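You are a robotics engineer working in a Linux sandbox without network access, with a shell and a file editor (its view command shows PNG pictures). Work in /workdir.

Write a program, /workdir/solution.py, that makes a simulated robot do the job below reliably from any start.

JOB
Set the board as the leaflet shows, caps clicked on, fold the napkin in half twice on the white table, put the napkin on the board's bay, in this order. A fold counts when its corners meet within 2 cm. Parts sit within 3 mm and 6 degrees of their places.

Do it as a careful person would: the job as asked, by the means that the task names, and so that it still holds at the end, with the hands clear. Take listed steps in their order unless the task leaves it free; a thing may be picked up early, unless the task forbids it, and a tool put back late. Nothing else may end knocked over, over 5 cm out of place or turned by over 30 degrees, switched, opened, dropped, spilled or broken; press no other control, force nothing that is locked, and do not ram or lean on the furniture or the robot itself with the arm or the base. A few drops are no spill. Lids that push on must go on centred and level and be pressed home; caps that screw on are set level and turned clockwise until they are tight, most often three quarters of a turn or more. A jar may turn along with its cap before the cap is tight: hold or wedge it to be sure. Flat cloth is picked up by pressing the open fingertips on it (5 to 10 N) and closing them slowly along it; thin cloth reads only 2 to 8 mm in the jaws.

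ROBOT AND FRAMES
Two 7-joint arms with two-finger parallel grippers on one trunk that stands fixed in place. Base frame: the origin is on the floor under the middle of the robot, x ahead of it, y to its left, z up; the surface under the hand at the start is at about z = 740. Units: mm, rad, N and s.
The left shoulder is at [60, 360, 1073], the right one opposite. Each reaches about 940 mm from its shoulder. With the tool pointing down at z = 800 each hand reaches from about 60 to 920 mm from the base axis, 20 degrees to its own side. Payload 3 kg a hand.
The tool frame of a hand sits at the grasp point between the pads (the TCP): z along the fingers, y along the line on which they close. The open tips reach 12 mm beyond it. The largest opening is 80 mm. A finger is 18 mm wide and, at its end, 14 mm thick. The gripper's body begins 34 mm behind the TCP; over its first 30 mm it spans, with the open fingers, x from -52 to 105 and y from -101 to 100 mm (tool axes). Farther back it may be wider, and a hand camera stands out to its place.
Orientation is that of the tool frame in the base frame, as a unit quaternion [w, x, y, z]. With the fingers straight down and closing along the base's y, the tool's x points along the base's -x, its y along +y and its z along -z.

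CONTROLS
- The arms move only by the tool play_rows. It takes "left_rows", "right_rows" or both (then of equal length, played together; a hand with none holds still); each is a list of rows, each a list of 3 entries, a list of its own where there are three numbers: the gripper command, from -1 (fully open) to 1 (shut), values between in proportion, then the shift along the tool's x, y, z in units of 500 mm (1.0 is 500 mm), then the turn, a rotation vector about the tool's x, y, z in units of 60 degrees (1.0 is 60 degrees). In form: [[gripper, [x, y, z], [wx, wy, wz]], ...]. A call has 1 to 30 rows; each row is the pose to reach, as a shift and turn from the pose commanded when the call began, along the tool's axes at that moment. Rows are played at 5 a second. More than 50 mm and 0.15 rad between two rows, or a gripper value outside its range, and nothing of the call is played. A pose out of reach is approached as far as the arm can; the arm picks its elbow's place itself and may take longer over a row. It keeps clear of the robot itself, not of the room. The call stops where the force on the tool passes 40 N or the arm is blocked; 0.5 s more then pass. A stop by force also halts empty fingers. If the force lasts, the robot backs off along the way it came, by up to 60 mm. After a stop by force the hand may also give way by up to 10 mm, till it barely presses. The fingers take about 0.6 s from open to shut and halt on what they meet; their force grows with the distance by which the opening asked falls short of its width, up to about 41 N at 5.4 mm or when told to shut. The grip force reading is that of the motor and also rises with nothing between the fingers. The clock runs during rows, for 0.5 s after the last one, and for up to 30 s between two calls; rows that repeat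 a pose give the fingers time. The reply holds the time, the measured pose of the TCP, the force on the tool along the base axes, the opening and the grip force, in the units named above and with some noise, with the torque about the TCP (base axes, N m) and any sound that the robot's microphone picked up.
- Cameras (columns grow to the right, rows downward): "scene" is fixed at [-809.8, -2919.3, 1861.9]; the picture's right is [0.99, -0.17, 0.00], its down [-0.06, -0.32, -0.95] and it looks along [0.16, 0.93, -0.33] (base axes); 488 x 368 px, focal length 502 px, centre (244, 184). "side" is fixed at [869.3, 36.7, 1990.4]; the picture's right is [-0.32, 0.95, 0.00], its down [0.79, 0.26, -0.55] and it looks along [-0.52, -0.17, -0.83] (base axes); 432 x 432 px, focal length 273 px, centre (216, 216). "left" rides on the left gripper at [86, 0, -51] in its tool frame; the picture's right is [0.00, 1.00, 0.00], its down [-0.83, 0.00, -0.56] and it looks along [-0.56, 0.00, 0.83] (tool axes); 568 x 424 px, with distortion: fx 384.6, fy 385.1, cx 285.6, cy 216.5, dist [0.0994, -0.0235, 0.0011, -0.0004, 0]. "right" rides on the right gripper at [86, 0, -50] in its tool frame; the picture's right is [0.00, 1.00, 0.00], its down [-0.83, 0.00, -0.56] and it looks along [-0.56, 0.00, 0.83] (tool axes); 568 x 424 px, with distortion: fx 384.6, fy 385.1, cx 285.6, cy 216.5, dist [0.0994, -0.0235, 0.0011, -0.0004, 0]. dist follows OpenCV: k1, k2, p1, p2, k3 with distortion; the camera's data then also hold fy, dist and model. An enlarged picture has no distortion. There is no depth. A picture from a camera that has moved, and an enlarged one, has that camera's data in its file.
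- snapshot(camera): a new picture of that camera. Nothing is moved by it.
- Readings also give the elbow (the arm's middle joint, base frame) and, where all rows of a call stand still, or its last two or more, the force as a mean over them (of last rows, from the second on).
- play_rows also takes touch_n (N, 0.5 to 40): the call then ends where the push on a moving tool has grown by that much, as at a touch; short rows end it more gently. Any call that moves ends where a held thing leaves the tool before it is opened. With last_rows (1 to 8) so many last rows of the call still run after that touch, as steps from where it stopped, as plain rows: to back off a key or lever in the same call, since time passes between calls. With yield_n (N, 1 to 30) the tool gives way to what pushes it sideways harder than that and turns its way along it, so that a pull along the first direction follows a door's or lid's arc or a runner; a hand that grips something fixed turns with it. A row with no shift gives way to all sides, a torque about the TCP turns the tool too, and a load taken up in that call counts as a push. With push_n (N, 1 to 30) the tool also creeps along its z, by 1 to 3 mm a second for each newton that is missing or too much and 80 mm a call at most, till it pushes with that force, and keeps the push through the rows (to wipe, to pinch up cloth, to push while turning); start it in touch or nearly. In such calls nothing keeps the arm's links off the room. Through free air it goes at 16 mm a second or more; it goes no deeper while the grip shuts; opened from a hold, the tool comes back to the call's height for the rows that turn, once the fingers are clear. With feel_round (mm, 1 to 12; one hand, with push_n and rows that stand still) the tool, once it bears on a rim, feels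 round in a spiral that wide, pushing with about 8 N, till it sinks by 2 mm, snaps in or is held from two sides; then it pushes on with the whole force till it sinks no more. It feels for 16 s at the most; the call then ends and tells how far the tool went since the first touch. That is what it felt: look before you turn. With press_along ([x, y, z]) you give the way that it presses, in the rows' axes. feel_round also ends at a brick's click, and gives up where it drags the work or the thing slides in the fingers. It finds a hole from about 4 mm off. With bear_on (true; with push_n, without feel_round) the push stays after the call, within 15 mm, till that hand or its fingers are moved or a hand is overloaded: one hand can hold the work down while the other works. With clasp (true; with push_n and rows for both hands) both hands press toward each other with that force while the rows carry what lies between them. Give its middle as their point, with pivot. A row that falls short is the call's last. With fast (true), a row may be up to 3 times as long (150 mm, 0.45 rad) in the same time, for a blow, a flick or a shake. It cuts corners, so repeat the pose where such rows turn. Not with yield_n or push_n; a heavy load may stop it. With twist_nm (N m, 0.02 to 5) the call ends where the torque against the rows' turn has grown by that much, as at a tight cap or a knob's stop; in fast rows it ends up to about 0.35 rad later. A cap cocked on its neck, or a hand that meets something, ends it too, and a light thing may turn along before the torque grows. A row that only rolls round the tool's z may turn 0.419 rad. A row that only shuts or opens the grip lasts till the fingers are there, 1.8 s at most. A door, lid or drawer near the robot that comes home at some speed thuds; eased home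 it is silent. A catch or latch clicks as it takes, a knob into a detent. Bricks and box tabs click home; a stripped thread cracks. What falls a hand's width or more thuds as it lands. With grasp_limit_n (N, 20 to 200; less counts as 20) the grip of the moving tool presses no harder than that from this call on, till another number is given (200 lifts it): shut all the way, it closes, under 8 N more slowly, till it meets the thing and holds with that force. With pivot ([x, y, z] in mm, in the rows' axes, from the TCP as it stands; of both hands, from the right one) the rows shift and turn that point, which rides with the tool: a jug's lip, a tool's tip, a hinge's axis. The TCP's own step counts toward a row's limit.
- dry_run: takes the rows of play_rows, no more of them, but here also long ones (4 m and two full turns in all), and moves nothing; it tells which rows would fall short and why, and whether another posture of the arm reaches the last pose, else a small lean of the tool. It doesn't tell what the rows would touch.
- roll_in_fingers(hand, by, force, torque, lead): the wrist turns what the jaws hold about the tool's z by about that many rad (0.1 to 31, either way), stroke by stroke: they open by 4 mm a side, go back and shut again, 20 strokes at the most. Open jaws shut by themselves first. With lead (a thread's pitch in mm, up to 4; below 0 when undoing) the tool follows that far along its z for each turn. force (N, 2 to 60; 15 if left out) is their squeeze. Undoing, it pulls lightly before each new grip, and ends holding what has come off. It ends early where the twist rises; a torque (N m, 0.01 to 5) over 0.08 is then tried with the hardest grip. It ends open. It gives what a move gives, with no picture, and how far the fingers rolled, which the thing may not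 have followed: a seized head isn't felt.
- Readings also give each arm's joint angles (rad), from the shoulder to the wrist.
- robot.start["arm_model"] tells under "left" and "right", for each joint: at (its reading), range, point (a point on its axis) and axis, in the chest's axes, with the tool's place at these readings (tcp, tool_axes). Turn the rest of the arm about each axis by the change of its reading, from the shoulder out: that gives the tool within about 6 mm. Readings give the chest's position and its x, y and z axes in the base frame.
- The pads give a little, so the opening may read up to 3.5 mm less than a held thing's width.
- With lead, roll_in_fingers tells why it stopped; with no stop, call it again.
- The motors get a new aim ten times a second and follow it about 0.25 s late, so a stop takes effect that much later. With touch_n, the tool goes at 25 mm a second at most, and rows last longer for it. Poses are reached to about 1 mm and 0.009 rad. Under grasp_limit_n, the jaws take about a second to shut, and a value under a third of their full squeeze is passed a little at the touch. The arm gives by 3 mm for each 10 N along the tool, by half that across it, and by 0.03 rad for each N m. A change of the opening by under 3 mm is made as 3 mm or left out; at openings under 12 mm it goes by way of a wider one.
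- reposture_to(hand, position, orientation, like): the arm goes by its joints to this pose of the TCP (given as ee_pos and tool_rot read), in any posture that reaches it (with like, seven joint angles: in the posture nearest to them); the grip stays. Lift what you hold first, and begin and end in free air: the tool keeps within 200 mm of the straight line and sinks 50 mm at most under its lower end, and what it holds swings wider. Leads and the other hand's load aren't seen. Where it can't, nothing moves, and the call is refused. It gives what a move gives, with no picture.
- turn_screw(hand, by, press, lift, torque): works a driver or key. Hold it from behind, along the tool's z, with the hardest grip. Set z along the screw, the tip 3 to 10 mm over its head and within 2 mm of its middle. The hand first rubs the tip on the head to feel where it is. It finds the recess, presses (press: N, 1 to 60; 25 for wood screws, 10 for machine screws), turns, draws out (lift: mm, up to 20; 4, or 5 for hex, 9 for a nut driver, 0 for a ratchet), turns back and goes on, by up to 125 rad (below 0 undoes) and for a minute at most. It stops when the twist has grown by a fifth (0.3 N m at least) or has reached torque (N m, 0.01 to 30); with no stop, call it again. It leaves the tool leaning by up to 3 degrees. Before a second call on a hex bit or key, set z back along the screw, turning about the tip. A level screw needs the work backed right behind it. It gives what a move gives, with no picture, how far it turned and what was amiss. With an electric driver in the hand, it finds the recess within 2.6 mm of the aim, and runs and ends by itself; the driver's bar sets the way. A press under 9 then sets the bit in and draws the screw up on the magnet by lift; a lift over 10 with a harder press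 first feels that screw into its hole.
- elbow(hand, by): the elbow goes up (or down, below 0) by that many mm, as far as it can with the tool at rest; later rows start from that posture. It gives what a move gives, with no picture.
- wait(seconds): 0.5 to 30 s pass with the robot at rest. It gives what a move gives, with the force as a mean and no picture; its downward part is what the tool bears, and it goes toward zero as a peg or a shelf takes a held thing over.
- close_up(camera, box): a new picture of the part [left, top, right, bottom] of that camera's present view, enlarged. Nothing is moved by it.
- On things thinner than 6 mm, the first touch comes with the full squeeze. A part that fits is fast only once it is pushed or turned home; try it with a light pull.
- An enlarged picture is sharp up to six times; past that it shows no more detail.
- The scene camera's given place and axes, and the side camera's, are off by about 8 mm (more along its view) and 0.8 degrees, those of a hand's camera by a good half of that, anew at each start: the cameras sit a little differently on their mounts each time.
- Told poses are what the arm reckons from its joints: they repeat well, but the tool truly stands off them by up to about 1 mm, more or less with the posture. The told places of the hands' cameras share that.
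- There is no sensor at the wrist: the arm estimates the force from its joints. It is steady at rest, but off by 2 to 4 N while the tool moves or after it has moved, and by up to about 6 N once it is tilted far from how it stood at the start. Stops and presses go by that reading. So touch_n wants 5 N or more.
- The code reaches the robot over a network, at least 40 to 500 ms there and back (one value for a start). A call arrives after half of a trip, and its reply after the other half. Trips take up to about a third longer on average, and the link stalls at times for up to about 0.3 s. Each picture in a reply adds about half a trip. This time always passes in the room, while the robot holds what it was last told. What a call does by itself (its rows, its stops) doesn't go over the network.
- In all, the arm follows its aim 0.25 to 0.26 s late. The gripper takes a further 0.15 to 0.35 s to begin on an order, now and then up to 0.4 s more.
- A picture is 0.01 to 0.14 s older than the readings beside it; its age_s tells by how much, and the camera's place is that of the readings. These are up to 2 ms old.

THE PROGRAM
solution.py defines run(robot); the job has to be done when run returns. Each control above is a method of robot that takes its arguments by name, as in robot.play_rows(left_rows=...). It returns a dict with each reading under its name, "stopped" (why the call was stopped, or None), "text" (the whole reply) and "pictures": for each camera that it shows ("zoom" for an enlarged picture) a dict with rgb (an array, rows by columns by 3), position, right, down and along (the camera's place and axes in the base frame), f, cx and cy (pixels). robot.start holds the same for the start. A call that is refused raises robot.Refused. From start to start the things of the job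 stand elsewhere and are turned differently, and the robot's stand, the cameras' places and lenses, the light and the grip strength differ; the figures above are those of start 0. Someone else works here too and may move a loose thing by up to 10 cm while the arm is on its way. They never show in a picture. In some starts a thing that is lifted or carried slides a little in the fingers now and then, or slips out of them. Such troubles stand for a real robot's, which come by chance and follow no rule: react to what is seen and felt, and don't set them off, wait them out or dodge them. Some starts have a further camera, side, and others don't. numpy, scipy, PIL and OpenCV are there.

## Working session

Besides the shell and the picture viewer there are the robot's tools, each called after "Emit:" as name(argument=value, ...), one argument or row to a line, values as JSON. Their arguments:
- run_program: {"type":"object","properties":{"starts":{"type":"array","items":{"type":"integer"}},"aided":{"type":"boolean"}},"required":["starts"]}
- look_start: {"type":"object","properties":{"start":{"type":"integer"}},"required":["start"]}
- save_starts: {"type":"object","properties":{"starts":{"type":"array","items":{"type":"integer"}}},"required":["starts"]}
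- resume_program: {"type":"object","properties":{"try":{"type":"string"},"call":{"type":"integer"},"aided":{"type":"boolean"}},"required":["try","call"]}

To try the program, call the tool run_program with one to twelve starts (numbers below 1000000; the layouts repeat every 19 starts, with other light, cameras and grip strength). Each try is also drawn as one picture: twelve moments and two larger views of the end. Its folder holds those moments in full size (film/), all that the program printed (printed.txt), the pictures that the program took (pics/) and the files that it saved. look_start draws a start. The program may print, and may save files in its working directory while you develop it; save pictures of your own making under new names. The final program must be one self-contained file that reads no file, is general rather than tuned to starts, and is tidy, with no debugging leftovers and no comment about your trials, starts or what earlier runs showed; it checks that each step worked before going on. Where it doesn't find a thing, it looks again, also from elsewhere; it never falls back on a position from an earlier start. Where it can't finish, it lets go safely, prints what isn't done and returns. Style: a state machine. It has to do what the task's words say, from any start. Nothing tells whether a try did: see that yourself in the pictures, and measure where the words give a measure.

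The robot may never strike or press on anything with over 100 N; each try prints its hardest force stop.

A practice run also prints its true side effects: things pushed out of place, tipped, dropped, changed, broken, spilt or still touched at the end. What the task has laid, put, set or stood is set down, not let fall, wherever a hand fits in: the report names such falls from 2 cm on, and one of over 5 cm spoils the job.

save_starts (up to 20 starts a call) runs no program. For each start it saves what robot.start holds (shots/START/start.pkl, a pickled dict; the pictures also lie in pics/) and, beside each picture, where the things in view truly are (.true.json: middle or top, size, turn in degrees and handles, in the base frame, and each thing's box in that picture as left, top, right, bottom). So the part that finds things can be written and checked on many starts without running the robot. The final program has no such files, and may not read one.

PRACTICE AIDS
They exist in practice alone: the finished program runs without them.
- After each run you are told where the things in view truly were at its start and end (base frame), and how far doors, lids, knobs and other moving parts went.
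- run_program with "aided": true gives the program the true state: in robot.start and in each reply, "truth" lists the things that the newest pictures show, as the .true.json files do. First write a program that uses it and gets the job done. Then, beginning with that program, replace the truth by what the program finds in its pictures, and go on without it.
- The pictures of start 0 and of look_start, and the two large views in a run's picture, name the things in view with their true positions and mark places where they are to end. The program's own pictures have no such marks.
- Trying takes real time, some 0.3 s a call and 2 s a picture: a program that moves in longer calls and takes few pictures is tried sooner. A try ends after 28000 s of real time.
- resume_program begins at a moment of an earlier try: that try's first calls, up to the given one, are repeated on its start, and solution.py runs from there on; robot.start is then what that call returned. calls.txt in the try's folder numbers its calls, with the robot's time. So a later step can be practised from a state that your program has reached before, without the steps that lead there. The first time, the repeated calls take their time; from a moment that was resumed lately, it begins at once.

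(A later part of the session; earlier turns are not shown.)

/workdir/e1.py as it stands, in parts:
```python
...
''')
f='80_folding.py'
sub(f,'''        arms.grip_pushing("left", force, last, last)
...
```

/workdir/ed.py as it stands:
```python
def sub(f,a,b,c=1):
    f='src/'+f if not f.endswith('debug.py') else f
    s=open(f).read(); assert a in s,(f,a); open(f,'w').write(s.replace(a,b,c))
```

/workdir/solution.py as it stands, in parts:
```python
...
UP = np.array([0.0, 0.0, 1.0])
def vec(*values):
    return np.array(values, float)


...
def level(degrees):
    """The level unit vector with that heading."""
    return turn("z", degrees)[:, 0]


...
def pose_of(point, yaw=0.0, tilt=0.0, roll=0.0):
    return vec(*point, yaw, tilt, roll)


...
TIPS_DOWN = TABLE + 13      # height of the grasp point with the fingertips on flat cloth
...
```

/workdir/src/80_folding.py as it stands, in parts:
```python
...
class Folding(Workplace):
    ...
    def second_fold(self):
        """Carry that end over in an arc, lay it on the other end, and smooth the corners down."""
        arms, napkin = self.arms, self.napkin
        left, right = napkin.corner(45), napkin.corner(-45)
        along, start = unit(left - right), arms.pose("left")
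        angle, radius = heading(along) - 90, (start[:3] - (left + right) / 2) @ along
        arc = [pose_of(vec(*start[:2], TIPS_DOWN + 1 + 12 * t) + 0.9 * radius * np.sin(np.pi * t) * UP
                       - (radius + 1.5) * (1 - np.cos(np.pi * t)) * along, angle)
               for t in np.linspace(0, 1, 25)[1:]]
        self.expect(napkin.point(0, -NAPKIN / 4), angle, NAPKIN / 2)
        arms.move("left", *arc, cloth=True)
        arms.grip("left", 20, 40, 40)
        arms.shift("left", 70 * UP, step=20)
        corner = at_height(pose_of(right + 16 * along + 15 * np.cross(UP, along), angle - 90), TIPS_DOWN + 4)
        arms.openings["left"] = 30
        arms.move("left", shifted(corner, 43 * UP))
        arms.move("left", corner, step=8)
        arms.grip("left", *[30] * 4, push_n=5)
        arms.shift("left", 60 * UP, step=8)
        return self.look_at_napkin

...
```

Emit:
run_program(
  starts=[1045,1050,1051,1062,1064,1069,1070,1081,1083,1088,1089,1100],
  aided=true,
)

```text
start 1045: the program ran to its end; ended at 280 s after 141 calls; force stops 0; side effects: none; picture: runs/052_start1045/film.png
truly, at the start (base frame, mm): small martini glass middle [675.0, 222.0, 796.0], turned 63.0 degrees; copper cup middle [652.0, -3.0, 761.0], turned 176.0 degrees; olive dish middle [451.0, -311.0, 753.0], turned 174.0 degrees; vermouth atomiser middle [384.0, -330.0, 778.0], turned -99.0 degrees; small carafe middle [777.0, -339.0, 784.0], turned -33.0 degrees; carafe stopper middle [765.0, 179.0, 752.0], turned 30.0 degrees; atomiser cap middle [721.0, -190.0, 752.0], turned -12.0 degrees; napkin middle [478.0, 105.0, 740.0], its own corners [[345.0, 241.0, 741.0], [341.0, -19.0, 742.0], [604.0, -26.0, 741.0], [608.0, 234.0, 741.0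]], 100% lying open; white table top [675.0, 410.0, 740.0], turned 90.0 degrees; board's bay top [450.0, -160.0, 753.0], turned -90.0 degrees; lemon bitters bottle middle [525.0, -495.0, 792.0], turned 12.0 degrees; martini board middle [515.0, -160.0, 751.0], turned -90.0 degrees; orange dasher middle [464.0, -520.0, 772.0], turned 90.0 degrees; plum bitters bottle middle [607.0, -495.0, 792.0], turned 12.0 degrees; small holder middle [660.0, 104.0, 746.0], turned -90.0 degrees; orange bitters bottle middle [690.0, -495.0, 792.0], turned 0.0 degrees
truly, at the end (base frame, mm): small martini glass middle [675.0, 222.0, 796.0], turned 63.0 degrees; copper cup middle [652.0, -3.0, 761.0], turned 176.0 degrees; olive dish middle [451.0, -311.0, 753.0], turned 174.0 degrees; vermouth atomiser middle [384.0, -330.0, 778.0], turned -99.0 degrees; small carafe middle [777.0, -339.0, 784.0], turned -33.0 degrees; napkin middle [435.0, -160.0, 758.0], its own corners [[406.0, -74.0, 762.0], [411.0, -82.0, 754.0], [409.0, -84.0, 754.0], [419.0, -73.0, 754.0]], 27% lying open; white table top [675.0, 410.0, 740.0], turned 90.0 degrees; board's bay top [449.0, -163.0, 753.0], turned -90.0 degrees; martini board middle [514.0, -162.0, 751.0], turned -90.0 degrees; green dasher middle [464.0, -570.0, 772.0], turned 90.0 degrees; purple dasher middle [464.0, -620.0, 772.0], turned 90.0 degrees; red dust cap middle [412.0, -570.0, 757.0], turned 90.0 degrees; yellow dust cap middle [412.0, -620.0, 757.0], turned 90.0 degrees; orange dasher middle [464.0, -520.0, 772.0], turned 90.0 degrees; blue dust cap middle [412.0, -520.0, 757.0], turned 90.0 degrees; lemon bitters bottle middle [525.0, -495.0, 792.0], turned 12.0 degrees

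start 1050: the program ran to its end; ended at 258 s after 146 calls; force stops 0; side effects: none; picture: runs/052_start1050/film.png
truly, at the start (base frame, mm): small martini glass middle [817.0, 171.0, 796.0], turned 115.0 degrees; copper cup middle [769.0, -1.0, 761.0], turned -139.0 degrees; olive dish middle [547.0, -333.0, 753.0], turned -118.0 degrees; vermouth atomiser middle [438.0, -355.0, 778.0], turned -178.0 degrees; small carafe middle [777.0, -99.0, 784.0], turned 155.0 degrees; carafe stopper middle [727.0, 289.0, 752.0], turned 71.0 degrees; atomiser cap middle [782.0, 162.0, 752.0], turned 30.0 degrees; napkin middle [517.0, 113.0, 740.0], its own corners [[362.0, 224.0, 741.0], [402.0, -32.0, 742.0], [662.0, 5.0, 741.0], [622.0, 262.0, 741.0]], 100% lying open; white table top [725.0, 410.0, 740.0], turned 90.0 degrees; board's bay top [500.0, -160.0, 753.0], turned -90.0 degrees; lemon bitters bottle middle [575.0, -495.0, 792.0], turned 12.0 degrees; small holder middle [717.0, 124.0, 746.0], turned -83.0 degrees; plum bitters bottle middle [657.0, -495.0, 792.0], turned 12.0 degrees; martini board middle [565.0, -160.0, 751.0], turned -90.0 degrees; orange bitters bottle middle [740.0, -495.0, 792.0], turned 0.0 degrees
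truly, at the end (base frame, mm): small martini glass middle [817.0, 171.0, 796.0], turned 115.0 degrees; copper cup middle [769.0, -1.0, 761.0], turned -139.0 degrees; olive dish middle [547.0, -333.0, 753.0], turned -118.0 degrees; vermouth atomiser middle [438.0, -355.0, 778.0], turned -178.0 degrees; small carafe middle [777.0, -99.0, 784.0], turned 155.0 degrees; napkin middle [497.0, -158.0, 757.0], its own corners [[482.0, -72.0, 756.0], [486.0, -70.0, 754.0], [483.0, -79.0, 755.0], [492.0, -71.0, 754.0]], 27% lying open; white table top [725.0, 410.0, 740.0], turned 90.0 degrees; board's bay top [500.0, -160.0, 753.0], turned -90.0 degrees; martini board middle [565.0, -160.0, 751.0], turned -90.0 degrees; red dust cap middle [462.0, -570.0, 757.0], turned 90.0 degrees; yellow dust cap middle [462.0, -620.0, 757.0], turned 90.0 degrees; green dasher middle [514.0, -570.0, 772.0], turned 90.0 degrees; blue dust cap middle [462.0, -520.0, 757.0], turned 90.0 degrees; purple dasher middle [514.0, -620.0, 772.0], turned 90.0 degrees; orange dasher middle [514.0, -520.0, 772.0], turned 90.0 degrees; purple dust cap middle [462.0, -670.0, 757.0], turned 90.0 degrees

start 1051: the program ran to its end; ended at 248 s after 140 calls; force stops 0; side effects: none; picture: runs/052_start1051/film.png
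truly, at the start (base frame, mm): small martini glass middle [814.0, 234.0, 796.0], turned 113.0 degrees; copper cup middle [731.0, -46.0, 761.0], turned 79.0 degrees; olive dish middle [473.0, -387.0, 753.0], turned 62.0 degrees; vermouth atomiser middle [561.0, -405.0, 778.0], turned 94.0 degrees; small carafe middle [714.0, -374.0, 784.0], turned -126.0 degrees; carafe stopper middle [737.0, 184.0, 752.0], turned 158.0 degrees; atomiser cap middle [798.0, 13.0, 752.0], turned -44.0 degrees; napkin middle [521.0, 96.0, 740.0], its own corners [[396.0, 239.0, 741.0], [377.0, -20.0, 742.0], [639.0, -42.0, 741.0], [658.0, 217.0, 741.0]], 100% lying open; white table top [725.0, 360.0, 740.0], turned 90.0 degrees; board's bay top [500.0, -210.0, 753.0], turned -90.0 degrees; lemon bitters bottle middle [575.0, -545.0, 792.0], turned 12.0 degrees; martini board middle [565.0, -210.0, 751.0], turned -90.0 degrees; plum bitters bottle middle [657.0, -545.0, 792.0], turned 12.0 degrees; orange dasher middle [514.0, -570.0, 772.0], turned 90.0 degrees; small holder middle [710.0, 54.0, 746.0], turned -90.0 degrees; orange bitters bottle middle [740.0, -545.0, 792.0], turned 0.0 degrees
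truly, at the end (base frame, mm): small martini glass middle [814.0, 234.0, 796.0], turned 113.0 degrees; copper cup middle [731.0, -46.0, 761.0], turned 79.0 degrees; olive dish middle [473.0, -387.0, 753.0], turned 62.0 degrees; vermouth atomiser middle [561.0, -405.0, 778.0], turned 94.0 degrees; small carafe middle [714.0, -374.0, 784.0], turned -126.0 degrees; napkin middle [478.0, -215.0, 757.0], its own corners [[434.0, -138.0, 759.0], [435.0, -142.0, 754.0], [436.0, -147.0, 755.0], [441.0, -135.0, 754.0]], 27% lying open; white table top [725.0, 360.0, 740.0], turned 90.0 degrees; board's bay top [500.0, -210.0, 753.0], turned -90.0 degrees; martini board middle [565.0, -210.0, 751.0], turned -90.0 degrees; blue dust cap middle [462.0, -570.0, 757.0], turned 90.0 degrees; red dust cap middle [462.0, -620.0, 757.0], turned 90.0 degrees; orange dasher middle [514.0, -570.0, 772.0], turned 90.0 degrees; green dasher middle [514.0, -620.0, 772.0], turned 90.0 degrees; yellow dust cap middle [462.0, -670.0, 757.0], turned 90.0 degrees; lemon bitters bottle middle [575.0, -545.0, 792.0], turned 12.0 degrees; purple dasher middle [514.0, -670.0, 772.0], turned 90.0 degrees

start 1062: the program ran to its end; ended at 276 s after 145 calls; force stops 0; side effects: none; picture: runs/052_start1062/film.png
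truly, at the start (base frame, mm): small martini glass middle [758.0, 90.0, 796.0], turned 47.0 degrees; copper cup middle [646.0, 294.0, 761.0], turned 114.0 degrees; olive dish middle [359.0, -368.0, 753.0], turned 112.0 degrees; vermouth atomiser middle [708.0, -418.0, 778.0], turned 26.0 degrees; small carafe middle [433.0, -362.0, 784.0], turned 0.0 degrees; carafe stopper middle [641.0, 171.0, 752.0], turned 93.0 degrees; atomiser cap middle [642.0, 218.0, 752.0], turned 118.0 degrees; napkin middle [461.0, 66.0, 740.0], its own corners [[313.0, 186.0, 741.0], [340.0, -73.0, 742.0], [601.0, -49.0, 741.0], [575.0, 209.0, 741.0]], 100% lying open; white table top [675.0, 360.0, 740.0], turned 90.0 degrees; board's bay top [450.0, -210.0, 753.0], turned -90.0 degrees; lemon bitters bottle middle [525.0, -545.0, 792.0], turned 12.0 degrees; martini board middle [515.0, -210.0, 751.0], turned -90.0 degrees; plum bitters bottle middle [607.0, -545.0, 792.0], turned 12.0 degrees; orange dasher middle [464.0, -570.0, 772.0], turned 90.0 degrees; orange bitters bottle middle [690.0, -545.0, 792.0], turned 0.0 degrees; small holder middle [660.0, 54.0, 746.0], turned -90.0 degrees
truly, at the end (base frame, mm): small martini glass middle [758.0, 90.0, 796.0], turned 47.0 degrees; copper cup middle [646.0, 294.0, 761.0], turned 114.0 degrees; olive dish middle [359.0, -368.0, 753.0], turned 112.0 degrees; vermouth atomiser middle [708.0, -418.0, 778.0], turned 26.0 degrees; small carafe middle [433.0, -362.0, 784.0], turned 0.0 degrees; napkin middle [435.0, -209.0, 758.0], its own corners [[407.0, -123.0, 760.0], [408.0, -132.0, 754.0], [406.0, -133.0, 754.0], [416.0, -121.0, 754.0]], 26% lying open; white table top [675.0, 360.0, 740.0], turned 90.0 degrees; board's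 bay top [450.0, -210.0, 753.0], turned -90.0 degrees; martini board middle [515.0, -210.0, 751.0], turned -90.0 degrees; orange dasher middle [464.0, -570.0, 772.0], turned 90.0 degrees; green dasher middle [464.0, -620.0, 772.0], turned 90.0 degrees; lemon bitters bottle middle [525.0, -545.0, 792.0], turned 12.0 degrees; blue dust cap middle [412.0, -570.0, 757.0], turned 90.0 degrees; red dust cap middle [412.0, -620.0, 757.0], turned 90.0 degrees; purple dasher middle [464.0, -670.0, 772.0], turned 90.0 degrees; yellow dust cap middle [412.0, -670.0, 757.0], turned 90.0 degrees

start 1064: the program ran to its end; ended at 264 s after 147 calls; force stops 0; side effects: none; picture: runs/052_start1064/film.png
truly, at the start (base frame, mm): small martini glass middle [675.0, 222.0, 796.0], turned 63.0 degrees; copper cup middle [652.0, -3.0, 761.0], turned 176.0 degrees; olive dish middle [451.0, -311.0, 753.0], turned 174.0 degrees; vermouth atomiser middle [384.0, -330.0, 778.0], turned -99.0 degrees; small carafe middle [777.0, -339.0, 784.0], turned -33.0 degrees; carafe stopper middle [765.0, 179.0, 752.0], turned 30.0 degrees; atomiser cap middle [721.0, -190.0, 752.0], turned -12.0 degrees; napkin middle [478.0, 105.0, 740.0], its own corners [[345.0, 241.0, 741.0], [341.0, -19.0, 742.0], [604.0, -26.0, 741.0], [608.0, 234.0, 741.0]], 100% lying open; white table top [675.0, 410.0, 740.0], turned 90.0 degrees; board's bay top [450.0, -160.0, 753.0], turned -90.0 degrees; small holder middle [660.0, 104.0, 746.0], turned -90.0 degrees; plum bitters bottle middle [607.0, -495.0, 792.0], turned 12.0 degrees; orange bitters bottle middle [690.0, -495.0, 792.0], turned 0.0 degrees; lemon bitters bottle middle [525.0, -495.0, 792.0], turned 12.0 degrees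; martini board middle [515.0, -160.0, 751.0], turned -90.0 degrees; leaflet middle [927.0, -136.0, 873.0], turned -91.0 degrees
truly, at the end (base frame, mm): small martini glass middle [675.0, 222.0, 796.0], turned 63.0 degrees; copper cup middle [652.0, -3.0, 761.0], turned 176.0 degrees; olive dish middle [451.0, -311.0, 753.0], turned 174.0 degrees; vermouth atomiser middle [384.0, -330.0, 778.0], turned -99.0 degrees; small carafe middle [777.0, -339.0, 784.0], turned -33.0 degrees; napkin middle [436.0, -163.0, 757.0], its own corners [[404.0, -78.0, 758.0], [412.0, -84.0, 754.0], [409.0, -87.0, 755.0], [415.0, -75.0, 755.0]], 27% lying open; white table top [675.0, 410.0, 740.0], turned 90.0 degrees; board's bay top [450.0, -160.0, 753.0], turned -90.0 degrees; martini board middle [515.0, -160.0, 751.0], turned -90.0 degrees; green dasher middle [464.0, -570.0, 772.0], turned 90.0 degrees; purple dasher middle [464.0, -620.0, 772.0], turned 90.0 degrees; red dust cap middle [412.0, -570.0, 757.0], turned 90.0 degrees; yellow dust cap middle [412.0, -620.0, 757.0], turned 90.0 degrees; orange dasher middle [464.0, -520.0, 772.0], turned 90.0 degrees; blue dust cap middle [412.0, -520.0, 757.0], turned 90.0 degrees; red dasher middle [464.0, -670.0, 772.0], turned 90.0 degrees

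start 1069: the program ran to its end; ended at 217 s after 119 calls; force stops 0; side effects: none; picture: runs/052_start1069/film.png
truly, at the start (base frame, mm): small martini glass middle [817.0, 171.0, 796.0], turned 115.0 degrees; copper cup middle [769.0, -1.0, 761.0], turned -139.0 degrees; olive dish middle [547.0, -333.0, 753.0], turned -118.0 degrees; vermouth atomiser middle [438.0, -355.0, 778.0], turned -178.0 degrees; small carafe middle [777.0, -99.0, 784.0], turned 155.0 degrees; carafe stopper middle [727.0, 289.0, 752.0], turned 71.0 degrees; atomiser cap middle [782.0, 162.0, 752.0], turned 30.0 degrees; napkin middle [517.0, 113.0, 740.0], its own corners [[362.0, 224.0, 741.0], [402.0, -32.0, 742.0], [662.0, 5.0, 741.0], [622.0, 262.0, 741.0]], 100% lying open; white table top [725.0, 410.0, 740.0], turned 90.0 degrees; board's bay top [500.0, -160.0, 753.0], turned -90.0 degrees; martini board middle [565.0, -160.0, 751.0], turned -90.0 degrees; small holder middle [717.0, 124.0, 746.0], turned -83.0 degrees; lemon bitters bottle middle [575.0, -495.0, 792.0], turned 12.0 degrees; plum bitters bottle middle [657.0, -495.0, 792.0], turned 12.0 degrees; orange bitters bottle middle [740.0, -495.0, 792.0], turned 0.0 degrees; leaflet middle [937.0, -104.0, 873.0], turned -94.0 degrees
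truly, at the end (base frame, mm): small martini glass middle [817.0, 171.0, 796.0], turned 115.0 degrees; copper cup middle [769.0, -1.0, 761.0], turned -139.0 degrees; olive dish middle [547.0, -333.0, 753.0], turned -118.0 degrees; vermouth atomiser middle [438.0, -355.0, 778.0], turned -178.0 degrees; small carafe middle [777.0, -99.0, 784.0], turned 155.0 degrees; napkin middle [484.0, -164.0, 757.0], its own corners [[446.0, -83.0, 758.0], [451.0, -84.0, 754.0], [449.0, -93.0, 755.0], [452.0, -82.0, 755.0]], 27% lying open; white table top [725.0, 410.0, 740.0], turned 90.0 degrees; board's bay top [500.0, -160.0, 753.0], turned -90.0 degrees; martini board middle [565.0, -160.0, 751.0], turned -90.0 degrees; red dust cap middle [462.0, -570.0, 757.0], turned 90.0 degrees; yellow dust cap middle [462.0, -620.0, 757.0], turned 90.0 degrees; green dasher middle [514.0, -570.0, 772.0], turned 90.0 degrees; blue dust cap middle [462.0, -520.0, 757.0], turned 90.0 degrees; purple dasher middle [514.0, -620.0, 772.0], turned 90.0 degrees; orange dasher middle [514.0, -520.0, 772.0], turned 90.0 degrees; purple dust cap middle [462.0, -670.0, 757.0], turned 90.0 degrees

start 1070: the program ran to its end; ended at 228 s after 119 calls; force stops 0; side effects: none; picture: runs/052_start1070/film.png
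truly, at the start (base frame, mm): small martini glass middle [814.0, 234.0, 796.0], turned 113.0 degrees; copper cup middle [731.0, -46.0, 761.0], turned 79.0 degrees; olive dish middle [473.0, -387.0, 753.0], turned 62.0 degrees; vermouth atomiser middle [561.0, -405.0, 778.0], turned 94.0 degrees; small carafe middle [714.0, -374.0, 784.0], turned -126.0 degrees; carafe stopper middle [737.0, 184.0, 752.0], turned 158.0 degrees; atomiser cap middle [798.0, 13.0, 752.0], turned -44.0 degrees; napkin middle [521.0, 96.0, 740.0], its own corners [[396.0, 239.0, 741.0], [377.0, -20.0, 742.0], [639.0, -42.0, 741.0], [658.0, 217.0, 741.0]], 100% lying open; white table top [725.0, 360.0, 740.0], turned 90.0 degrees; board's bay top [500.0, -210.0, 753.0], turned -90.0 degrees; lemon bitters bottle middle [575.0, -545.0, 792.0], turned 12.0 degrees; martini board middle [565.0, -210.0, 751.0], turned -90.0 degrees; plum bitters bottle middle [657.0, -545.0, 792.0], turned 12.0 degrees; orange dasher middle [514.0, -570.0, 772.0], turned 90.0 degrees; small holder middle [710.0, 54.0, 746.0], turned -90.0 degrees; orange bitters bottle middle [740.0, -545.0, 792.0], turned 0.0 degrees
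truly, at the end (base frame, mm): small martini glass middle [814.0, 234.0, 796.0], turned 113.0 degrees; copper cup middle [731.0, -46.0, 761.0], turned 79.0 degrees; olive dish middle [473.0, -387.0, 753.0], turned 62.0 degrees; vermouth atomiser middle [561.0, -405.0, 778.0], turned 94.0 degrees; small carafe middle [714.0, -374.0, 784.0], turned -126.0 degrees; napkin middle [487.0, -214.0, 757.0], its own corners [[451.0, -130.0, 759.0], [463.0, -137.0, 754.0], [461.0, -140.0, 754.0], [464.0, -128.0, 754.0]], 27% lying open; white table top [725.0, 360.0, 740.0], turned 90.0 degrees; board's bay top [500.0, -210.0, 753.0], turned -90.0 degrees; martini board middle [565.0, -210.0, 751.0], turned -90.0 degrees; blue dust cap middle [462.0, -570.0, 757.0], turned 90.0 degrees; red dust cap middle [462.0, -620.0, 757.0], turned 90.0 degrees; orange dasher middle [514.0, -570.0, 772.0], turned 90.0 degrees; green dasher middle [514.0, -620.0, 772.0], turned 90.0 degrees; yellow dust cap middle [462.0, -670.0, 757.0], turned 90.0 degrees; purple dasher middle [514.0, -670.0, 772.0], turned 90.0 degrees; lemon bitters bottle middle [575.0, -545.0, 792.0], turned 12.0 degrees

start 1081: the program ran to its end; ended at 237 s after 119 calls; force stops 0; side effects: none; picture: runs/052_start1081/film.png
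truly, at the start (base frame, mm): small martini glass middle [758.0, 90.0, 796.0], turned 47.0 degrees; copper cup middle [646.0, 294.0, 761.0], turned 114.0 degrees; olive dish middle [359.0, -368.0, 753.0], turned 112.0 degrees; vermouth atomiser middle [708.0, -418.0, 778.0], turned 26.0 degrees; small carafe middle [433.0, -362.0, 784.0], turned 0.0 degrees; carafe stopper middle [641.0, 171.0, 752.0], turned 93.0 degrees; atomiser cap middle [642.0, 218.0, 752.0], turned 118.0 degrees; napkin middle [461.0, 66.0, 740.0], its own corners [[313.0, 186.0, 741.0], [340.0, -73.0, 742.0], [601.0, -49.0, 741.0], [575.0, 209.0, 741.0]], 100% lying open; white table top [675.0, 360.0, 740.0], turned 90.0 degrees; board's bay top [450.0, -210.0, 753.0], turned -90.0 degrees; lemon bitters bottle middle [525.0, -545.0, 792.0], turned 12.0 degrees; plum bitters bottle middle [607.0, -545.0, 792.0], turned 12.0 degrees; orange bitters bottle middle [690.0, -545.0, 792.0], turned 0.0 degrees; martini board middle [515.0, -210.0, 751.0], turned -90.0 degrees; small holder middle [660.0, 54.0, 746.0], turned -90.0 degrees; dasher holder middle [438.0, -695.0, 747.0], turned -90.0 degrees
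truly, at the end (base frame, mm): small martini glass middle [758.0, 90.0, 796.0], turned 47.0 degrees; copper cup middle [646.0, 294.0, 761.0], turned 114.0 degrees; olive dish middle [359.0, -368.0, 753.0], turned 112.0 degrees; vermouth atomiser middle [708.0, -418.0, 778.0], turned 26.0 degrees; small carafe middle [433.0, -362.0, 784.0], turned 0.0 degrees; napkin middle [443.0, -211.0, 757.0], its own corners [[419.0, -126.0, 758.0], [423.0, -126.0, 754.0], [423.0, -134.0, 755.0], [428.0, -125.0, 755.0]], 28% lying open; board's bay top [450.0, -210.0, 753.0], turned -90.0 degrees; martini board middle [515.0, -210.0, 751.0], turned -90.0 degrees; orange dasher middle [464.0, -570.0, 772.0], turned 90.0 degrees; green dasher middle [464.0, -620.0, 772.0], turned 90.0 degrees; lemon bitters bottle middle [525.0, -545.0, 792.0], turned 12.0 degrees; blue dust cap middle [412.0, -570.0, 757.0], turned 90.0 degrees; red dust cap middle [412.0, -620.0, 757.0], turned 90.0 degrees; purple dasher middle [464.0, -670.0, 772.0], turned 90.0 degrees; yellow dust cap middle [412.0, -670.0, 757.0], turned 90.0 degrees; red dasher middle [464.0, -720.0, 772.0], turned 90.0 degrees

start 1083: the program ran to its end; ended at 229 s after 112 calls; force stops 0; side effects: none; picture: runs/052_start1083/film.png
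truly, at the start (base frame, mm): small martini glass middle [675.0, 222.0, 796.0], turned 63.0 degrees; copper cup middle [652.0, -3.0, 761.0], turned 176.0 degrees; olive dish middle [451.0, -311.0, 753.0], turned 174.0 degrees; vermouth atomiser middle [384.0, -330.0, 778.0], turned -99.0 degrees; small carafe middle [777.0, -339.0, 784.0], turned -33.0 degrees; carafe stopper middle [765.0, 179.0, 752.0], turned 30.0 degrees; atomiser cap middle [721.0, -190.0, 752.0], turned -12.0 degrees; napkin middle [478.0, 105.0, 740.0], its own corners [[345.0, 241.0, 741.0], [341.0, -19.0, 742.0], [604.0, -26.0, 741.0], [608.0, 234.0, 741.0]], 100% lying open; white table top [675.0, 410.0, 740.0], turned 90.0 degrees; board's bay top [450.0, -160.0, 753.0], turned -90.0 degrees; plum bitters bottle middle [607.0, -495.0, 792.0], turned 12.0 degrees; small holder middle [660.0, 104.0, 746.0], turned -90.0 degrees; martini board middle [515.0, -160.0, 751.0], turned -90.0 degrees; lemon bitters bottle middle [525.0, -495.0, 792.0], turned 12.0 degrees; orange bitters bottle middle [690.0, -495.0, 792.0], turned 0.0 degrees; leaflet middle [927.0, -136.0, 873.0], turned -91.0 degrees
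truly, at the end (base frame, mm): copper cup middle [652.0, -3.0, 761.0], turned 176.0 degrees; olive dish middle [451.0, -311.0, 753.0], turned 174.0 degrees; vermouth atomiser middle [384.0, -330.0, 778.0], turned -99.0 degrees; small carafe middle [777.0, -339.0, 784.0], turned -33.0 degrees; atomiser cap middle [721.0, -190.0, 752.0], turned -12.0 degrees; napkin middle [436.0, -158.0, 757.0], its own corners [[407.0, -72.0, 763.0], [414.0, -80.0, 754.0], [411.0, -81.0, 754.0], [418.0, -70.0, 754.0]], 27% lying open; board's bay top [450.0, -160.0, 753.0], turned -90.0 degrees; martini board middle [515.0, -160.0, 751.0], turned -90.0 degrees; green dasher middle [464.0, -570.0, 772.0], turned 90.0 degrees; purple dasher middle [464.0, -620.0, 772.0], turned 90.0 degrees; red dust cap middle [412.0, -570.0, 757.0], turned 90.0 degrees; orange dasher middle [464.0, -520.0, 772.0], turned 90.0 degrees; yellow dust cap middle [412.0, -620.0, 757.0], turned 90.0 degrees; blue dust cap middle [412.0, -520.0, 757.0], turned 90.0 degrees; lemon bitters bottle middle [525.0, -495.0, 792.0], turned 12.0 degrees; red dasher middle [464.0, -670.0, 772.0], turned 90.0 degrees

start 1088: the program ran to its end; ended at 231 s after 120 calls; force stops 0; side effects: none; picture: runs/052_start1088/film.png
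truly, at the start (base frame, mm): small martini glass middle [817.0, 171.0, 796.0], turned 115.0 degrees; copper cup middle [769.0, -1.0, 761.0], turned -139.0 degrees; olive dish middle [547.0, -333.0, 753.0], turned -118.0 degrees; vermouth atomiser middle [438.0, -355.0, 778.0], turned -178.0 degrees; small carafe middle [777.0, -99.0, 784.0], turned 155.0 degrees; carafe stopper middle [727.0, 289.0, 752.0], turned 71.0 degrees; napkin middle [517.0, 113.0, 740.0], its own corners [[362.0, 224.0, 741.0], [402.0, -32.0, 742.0], [662.0, 5.0, 741.0], [622.0, 262.0, 741.0]], 100% lying open; white table top [725.0, 410.0, 740.0], turned 90.0 degrees; board's bay top [500.0, -160.0, 753.0], turned -90.0 degrees; martini board middle [565.0, -160.0, 751.0], turned -90.0 degrees; green t-shirt middle [554.0, 601.0, 753.0], its own corners (two of the hem, then the upper outer ends) [[748.0, 376.0, 742.0], [749.0, 797.0, 741.0], [429.0, 855.0, 752.0], [444.0, 368.0, 776.0]], the middle of its top edge [417.0, 612.0, 743.0], 45% lying open; lemon bitters bottle middle [575.0, -495.0, 792.0], turned 12.0 degrees; plum bitters bottle middle [657.0, -495.0, 792.0], turned 12.0 degrees; orange bitters bottle middle [740.0, -495.0, 792.0], turned 0.0 degrees; leaflet middle [937.0, -104.0, 873.0], turned -94.0 degrees
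truly, at the end (base frame, mm): small martini glass middle [817.0, 171.0, 796.0], turned 115.0 degrees; copper cup middle [769.0, -1.0, 761.0], turned -139.0 degrees; olive dish middle [547.0, -333.0, 753.0], turned -118.0 degrees; vermouth atomiser middle [438.0, -355.0, 778.0], turned -178.0 degrees; small carafe middle [777.0, -99.0, 784.0], turned 155.0 degrees; napkin middle [476.0, -167.0, 757.0], its own corners [[431.0, -90.0, 758.0], [435.0, -93.0, 754.0], [435.0, -99.0, 755.0], [440.0, -86.0, 754.0]], 27% lying open; white table top [725.0, 410.0, 740.0], turned 90.0 degrees; board's bay top [500.0, -160.0, 753.0], turned -90.0 degrees; martini board middle [565.0, -160.0, 751.0], turned -90.0 degrees; red dust cap middle [462.0, -570.0, 757.0], turned 90.0 degrees; yellow dust cap middle [462.0, -620.0, 757.0], turned 90.0 degrees; green dasher middle [514.0, -570.0, 772.0], turned 90.0 degrees; blue dust cap middle [462.0, -520.0, 757.0], turned 90.0 degrees; purple dasher middle [514.0, -620.0, 772.0], turned 90.0 degrees; orange dasher middle [514.0, -520.0, 772.0], turned 90.0 degrees; purple dust cap middle [462.0, -670.0, 757.0], turned 90.0 degrees

start 1089: the program ran to its end; ended at 237 s after 119 calls; force stops 0; side effects: none; picture: runs/052_start1089/film.png
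truly, at the start (base frame, mm): small martini glass middle [814.0, 234.0, 796.0], turned 113.0 degrees; copper cup middle [731.0, -46.0, 761.0], turned 79.0 degrees; olive dish middle [473.0, -387.0, 753.0], turned 62.0 degrees; vermouth atomiser middle [561.0, -405.0, 778.0], turned 94.0 degrees; small carafe middle [714.0, -374.0, 784.0], turned -126.0 degrees; carafe stopper middle [737.0, 184.0, 752.0], turned 158.0 degrees; atomiser cap middle [798.0, 13.0, 752.0], turned -44.0 degrees; napkin middle [521.0, 96.0, 740.0], its own corners [[396.0, 239.0, 741.0], [377.0, -20.0, 742.0], [639.0, -42.0, 741.0], [658.0, 217.0, 741.0]], 100% lying open; white table top [725.0, 360.0, 740.0], turned 90.0 degrees; board's bay top [500.0, -210.0, 753.0], turned -90.0 degrees; lemon bitters bottle middle [575.0, -545.0, 792.0], turned 12.0 degrees; plum bitters bottle middle [657.0, -545.0, 792.0], turned 12.0 degrees; martini board middle [565.0, -210.0, 751.0], turned -90.0 degrees; orange dasher middle [514.0, -570.0, 772.0], turned 90.0 degrees; orange bitters bottle middle [740.0, -545.0, 792.0], turned 0.0 degrees; small holder middle [710.0, 54.0, 746.0], turned -90.0 degrees
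truly, at the end (base frame, mm): small martini glass middle [814.0, 234.0, 796.0], turned 113.0 degrees; copper cup middle [731.0, -46.0, 761.0], turned 79.0 degrees; olive dish middle [473.0, -387.0, 753.0], turned 62.0 degrees; vermouth atomiser middle [561.0, -405.0, 778.0], turned 94.0 degrees; small carafe middle [714.0, -374.0, 784.0], turned -126.0 degrees; napkin middle [497.0, -210.0, 757.0], its own corners [[482.0, -123.0, 760.0], [486.0, -121.0, 754.0], [485.0, -130.0, 755.0], [494.0, -123.0, 754.0]], 27% lying open; white table top [725.0, 360.0, 740.0], turned 90.0 degrees; board's bay top [500.0, -210.0, 753.0], turned -90.0 degrees; martini board middle [565.0, -210.0, 751.0], turned -90.0 degrees; blue dust cap middle [462.0, -570.0, 757.0], turned 90.0 degrees; red dust cap middle [462.0, -620.0, 757.0], turned 90.0 degrees; orange dasher middle [514.0, -570.0, 772.0], turned 90.0 degrees; green dasher middle [514.0, -620.0, 772.0], turned 90.0 degrees; yellow dust cap middle [462.0, -670.0, 757.0], turned 90.0 degrees; purple dasher middle [514.0, -670.0, 772.0], turned 90.0 degrees; lemon bitters bottle middle [575.0, -545.0, 792.0], turned 12.0 degrees

start 1100: the program ran to its end; ended at 222 s after 113 calls; force stops 0; side effects: none; picture: runs/052_start1100/film.png
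truly, at the start (base frame, mm): small martini glass middle [758.0, 90.0, 796.0], turned 47.0 degrees; copper cup middle [646.0, 294.0, 761.0], turned 114.0 degrees; olive dish middle [359.0, -368.0, 753.0], turned 112.0 degrees; vermouth atomiser middle [708.0, -418.0, 778.0], turned 26.0 degrees; small carafe middle [433.0, -362.0, 784.0], turned 0.0 degrees; carafe stopper middle [641.0, 171.0, 752.0], turned 93.0 degrees; atomiser cap middle [642.0, 218.0, 752.0], turned 118.0 degrees; napkin middle [461.0, 66.0, 740.0], its own corners [[313.0, 186.0, 741.0], [340.0, -73.0, 742.0], [601.0, -49.0, 741.0], [575.0, 209.0, 741.0]], 100% lying open; white table top [675.0, 360.0, 740.0], turned 90.0 degrees; board's bay top [450.0, -210.0, 753.0], turned -90.0 degrees; small holder middle [660.0, 54.0, 746.0], turned -90.0 degrees; martini board middle [515.0, -210.0, 751.0], turned -90.0 degrees; plum bitters bottle middle [607.0, -545.0, 792.0], turned 12.0 degrees; lemon bitters bottle middle [525.0, -545.0, 792.0], turned 12.0 degrees; orange bitters bottle middle [690.0, -545.0, 792.0], turned 0.0 degrees; leaflet middle [904.0, -194.0, 873.0], turned -91.0 degrees
truly, at the end (base frame, mm): small martini glass middle [758.0, 90.0, 796.0], turned 47.0 degrees; copper cup middle [646.0, 294.0, 761.0], turned 114.0 degrees; olive dish middle [359.0, -368.0, 753.0], turned 112.0 degrees; vermouth atomiser middle [708.0, -418.0, 778.0], turned 26.0 degrees; small carafe middle [433.0, -362.0, 784.0], turned 0.0 degrees; napkin middle [434.0, -214.0, 758.0], its own corners [[396.0, -130.0, 760.0], [405.0, -139.0, 754.0], [403.0, -141.0, 754.0], [408.0, -129.0, 754.0]], 27% lying open; white table top [675.0, 360.0, 740.0], turned 90.0 degrees; board's bay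 top [450.0, -210.0, 753.0], turned -90.0 degrees; martini board middle [515.0, -210.0, 751.0], turned -90.0 degrees; orange dasher middle [464.0, -570.0, 772.0], turned 90.0 degrees; green dasher middle [464.0, -620.0, 772.0], turned 90.0 degrees; blue dust cap middle [412.0, -570.0, 757.0], turned 90.0 degrees; lemon bitters bottle middle [525.0, -545.0, 792.0], turned 12.0 degrees; red dust cap middle [412.0, -620.0, 757.0], turned 90.0 degrees; purple dasher middle [464.0, -670.0, 772.0], turned 90.0 degrees; yellow dust cap middle [412.0, -670.0, 757.0], turned 90.0 degrees
```

```bash
cd /workdir; python cs.py 052 -v | cut -c1-420; grep -h -c "STATE pull_clear" runs/052*/log.txt | tr '\n' ' '; for s in 1045 1050 1051 1062 1064; do grep "NOTE look_at" runs/052_start$s/log.txt | head -4 | cut -c20- | tr '\n' '|'; echo; done
```

```text
1045 L0 {over=7,bias=2,move=(-25,225)} w=[2.1,2.3] firs:4 w=5.2 held:58[-3,50 -4,0 -8,56] free:18[0,-4 -4,0 -6,-14] seco:15[1,-7 -4,0 -6,-14] turn:14[3,6 4,-3 13,6] !L w=4.6 !L drag:15[-3,10 2,2 10,11]
1050 L5 {over=7,bias=2,move=(-130,290)} w=[2.4,2.4] firs:3 w=5.9 held:59[-6,51 -2,-1 -8,55] free:23[-1,2 -2,-1 -5,-12] seco:11[2,-4 -2,-1 -3,-11] turn:11[0,5 2,-1 10,6] !L w=4.5 drag:12[-1,7 3,9 9,8]
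1051 L6 {over=7,bias=2,move=(-50,400)} w=[2.2,2.2] firs:3 !L w=5.1 held:61[-2,49 -2,0 -7,57] free:17[2,-4 -2,0 -3,-13] seco:13[3,-7 -2,0 -2,-13] turn:12[2,7 2,-2 10,7] !L w=4.8 drag:13[-2,9 -1,5 5,12]
1062 L17 {over=7,bias=2,move=(-110,232)} w=[2.2,2.2] firs:4 w=5.4 held:54[-3,46 -4,0 -7,52] free:17[-1,-6 -4,1 -6,-16] seco:16[-3,-9 -4,1 -5,-15] turn:16[6,6 3,-3 14,8] !L w=5.4 !L drag:15[1,10 2,1 10,12]
1064 L0 {over=7,bias=2,move=(-12,300)} w=[2.2,2.2] firs:5 w=5.6 held:57[-3,49 -5,0 -5,56] free:16[2,-3 -5,0 0,-13] seco:13[2,-5 -5,1 0,-12] turn:13[0,6 3,-4 8,9] !L w=5.3 drag:13[-5,9 3,3 6,12]
1069 L5 {over=7,bias=2} w=[2.3,2.3] firs:3 !L w=5.5 !L held:64[0,51 -2,-1 -4,60] free:13[4,-3 -2,-1 2,-11] seco:11[6,-5 -2,-1 3,-11] turn:10[-2,7 2,-2 5,8] !L w=5.3 drag:11[-3,10 2,9 3,11]
1070 L6 {over=7,bias=2} w=[2.2,2.2] firs:4 w=5.4 held:61[-1,52 -4,1 -6,59] free:16[4,0 -4,1 0,-9] seco:11[4,-3 -4,1 1,-9] turn:11[-3,6 1,-3 5,7] w=4.8 !L drag:15[-10,10 2,3 3,12]
1081 L17 {over=7,bias=2} w=[2.1,2.1] firs:3 w=5.1 held:60[-1,49 -3,1 -6,57] free:17[2,-1 -3,1 0,-11] seco:11[3,-3 -3,1 1,-10] turn:12[-2,6 2,-2 7,8] !L w=4.8 !L drag:10[-4,8 0,8 5,9]
1083 L0 {over=7,bias=2} w=[2.2,2.2] firs:4 w=5.2 held:59[-3,49 -4,1 -7,56] free:18[2,-3 -3,1 -3,-13] seco:13[3,-6 -4,1 -2,-12] turn:13[0,7 2,-3 9,8] !L w=5.7 drag:14[-4,9 3,1 7,11]
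1088 L5 {over=7,bias=2} w=[2.2,2.2] firs:3 !L w=5.7 !L held:64[-1,51 -2,0 -7,59] free:15[4,-3 -2,0 -1,-12] seco:12[5,-5 -2,0 0,-12] turn:11[-1,7 2,-2 8,8] !L w=4.7 !L drag:13[-4,9 0,6 5,13]
1089 L6 {over=7,bias=2} w=[2.3,2.3] firs:4 w=6.0 held:58[-3,48 -4,0 -8,55] free:19[2,-1 -4,0 -5,-12] seco:12[3,-4 -4,0 -4,-12] turn:13[-2,5 2,-3 10,5] w=4.8 !L drag:13[-3,7 1,9 9,7]
1100 L17 {over=7,bias=2} w=[2.2,2.2] firs:3 w=5.5 held:61[-3,51 -4,1 -7,59] free:15[1,-3 -4,1 -3,-11] seco:12[2,-6 -4,1 -2,-11] turn:12[1,7 2,-3 9,7] !L w=4.8 !L drag:14[-7,11 2,2 5,12]
1 1 1 1 1 0 0 0 0 0 0 0  [478.  103.7] -0.9 [268.3 266.9] 0.92| [492.2  71.8] -0.7 [265.7 259.8] 0.93| [467.2 140.5] -0.2 [265.6 264.6] 0.92| [482.9 126.7] -0.2 [135.5 267.5] 0.88|
 [517.2 111.7] 8.2 [270.1 265.1] 0.92| [457.1 137. ] 5.0 [228.8 271.4] 0.90| [496.2 140.3] 8.2 [272.  265.5] 0.91| [504.9 128.8] 0.4 [135.1 266.2] 0.89|
 [519.8  94.2] -4.9 [269.7 264. ] 0.92| [514.  189.9] -4.7 [269.2 263.8] 0.92| [517.3 100.2] -4.2 [267.1 265.9] 0.92| [500.2  78. ] -0.0 [135. 266.] 0.89|
 [460.6  64.9] 5.0 [270.  264.7] 0.92| [413.3  29.3] 2.5 [254.2 269.3] 0.91| [457.8  91.8] 5.5 [270.  265.1] 0.91| [482.9  77.7] -0.5 [135.2 266. ] 0.89|
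 [477.1 106.1] -0.7 [268.8 267.5] 0.92| [502.6 139.7] -1.2 [267.9 266.6] 0.92| [464.7 143.6] -2.2 [271.2 265.4] 0.91| [481.9 127.3] -0.7 [136.7 267.5] 0.89|
```

```bash
cd /workdir; cat > e2.py <<'E'
from ed import sub
sub('80_folding.py','''        arc = [pose_of(vec(*start[:2], TIPS_DOWN + 1 + 12 * t) + 0.9 * radius * np.sin(np.pi * t) * UP
                       - (radius + 1.5) * (1 - np.cos(np.pi * t)) * along, angle)
''','''        arc = [pose_of(vec(*start[:2], TIPS_DOWN + 1 + 12 * t) + 0.9 * radius * np.sin(np.pi * t) * UP
                       - (radius + 3.5) * (1 - np.cos(np.pi * t)) * along + 2 * t * level(angle), angle)
''')
sub('80_folding.py','''"""Carry that end over in an arc, lay it on the other end, and smooth the corners down."""''','''"""Carry that end over in an arc, lay it just beyond the other end, and smooth the corners down."""''')
E
python e2.py; ./build.sh final; awk 'length>120' solution.py; rm -rf src_v11; cp -r src src_v11
```

```text
(no output)
```

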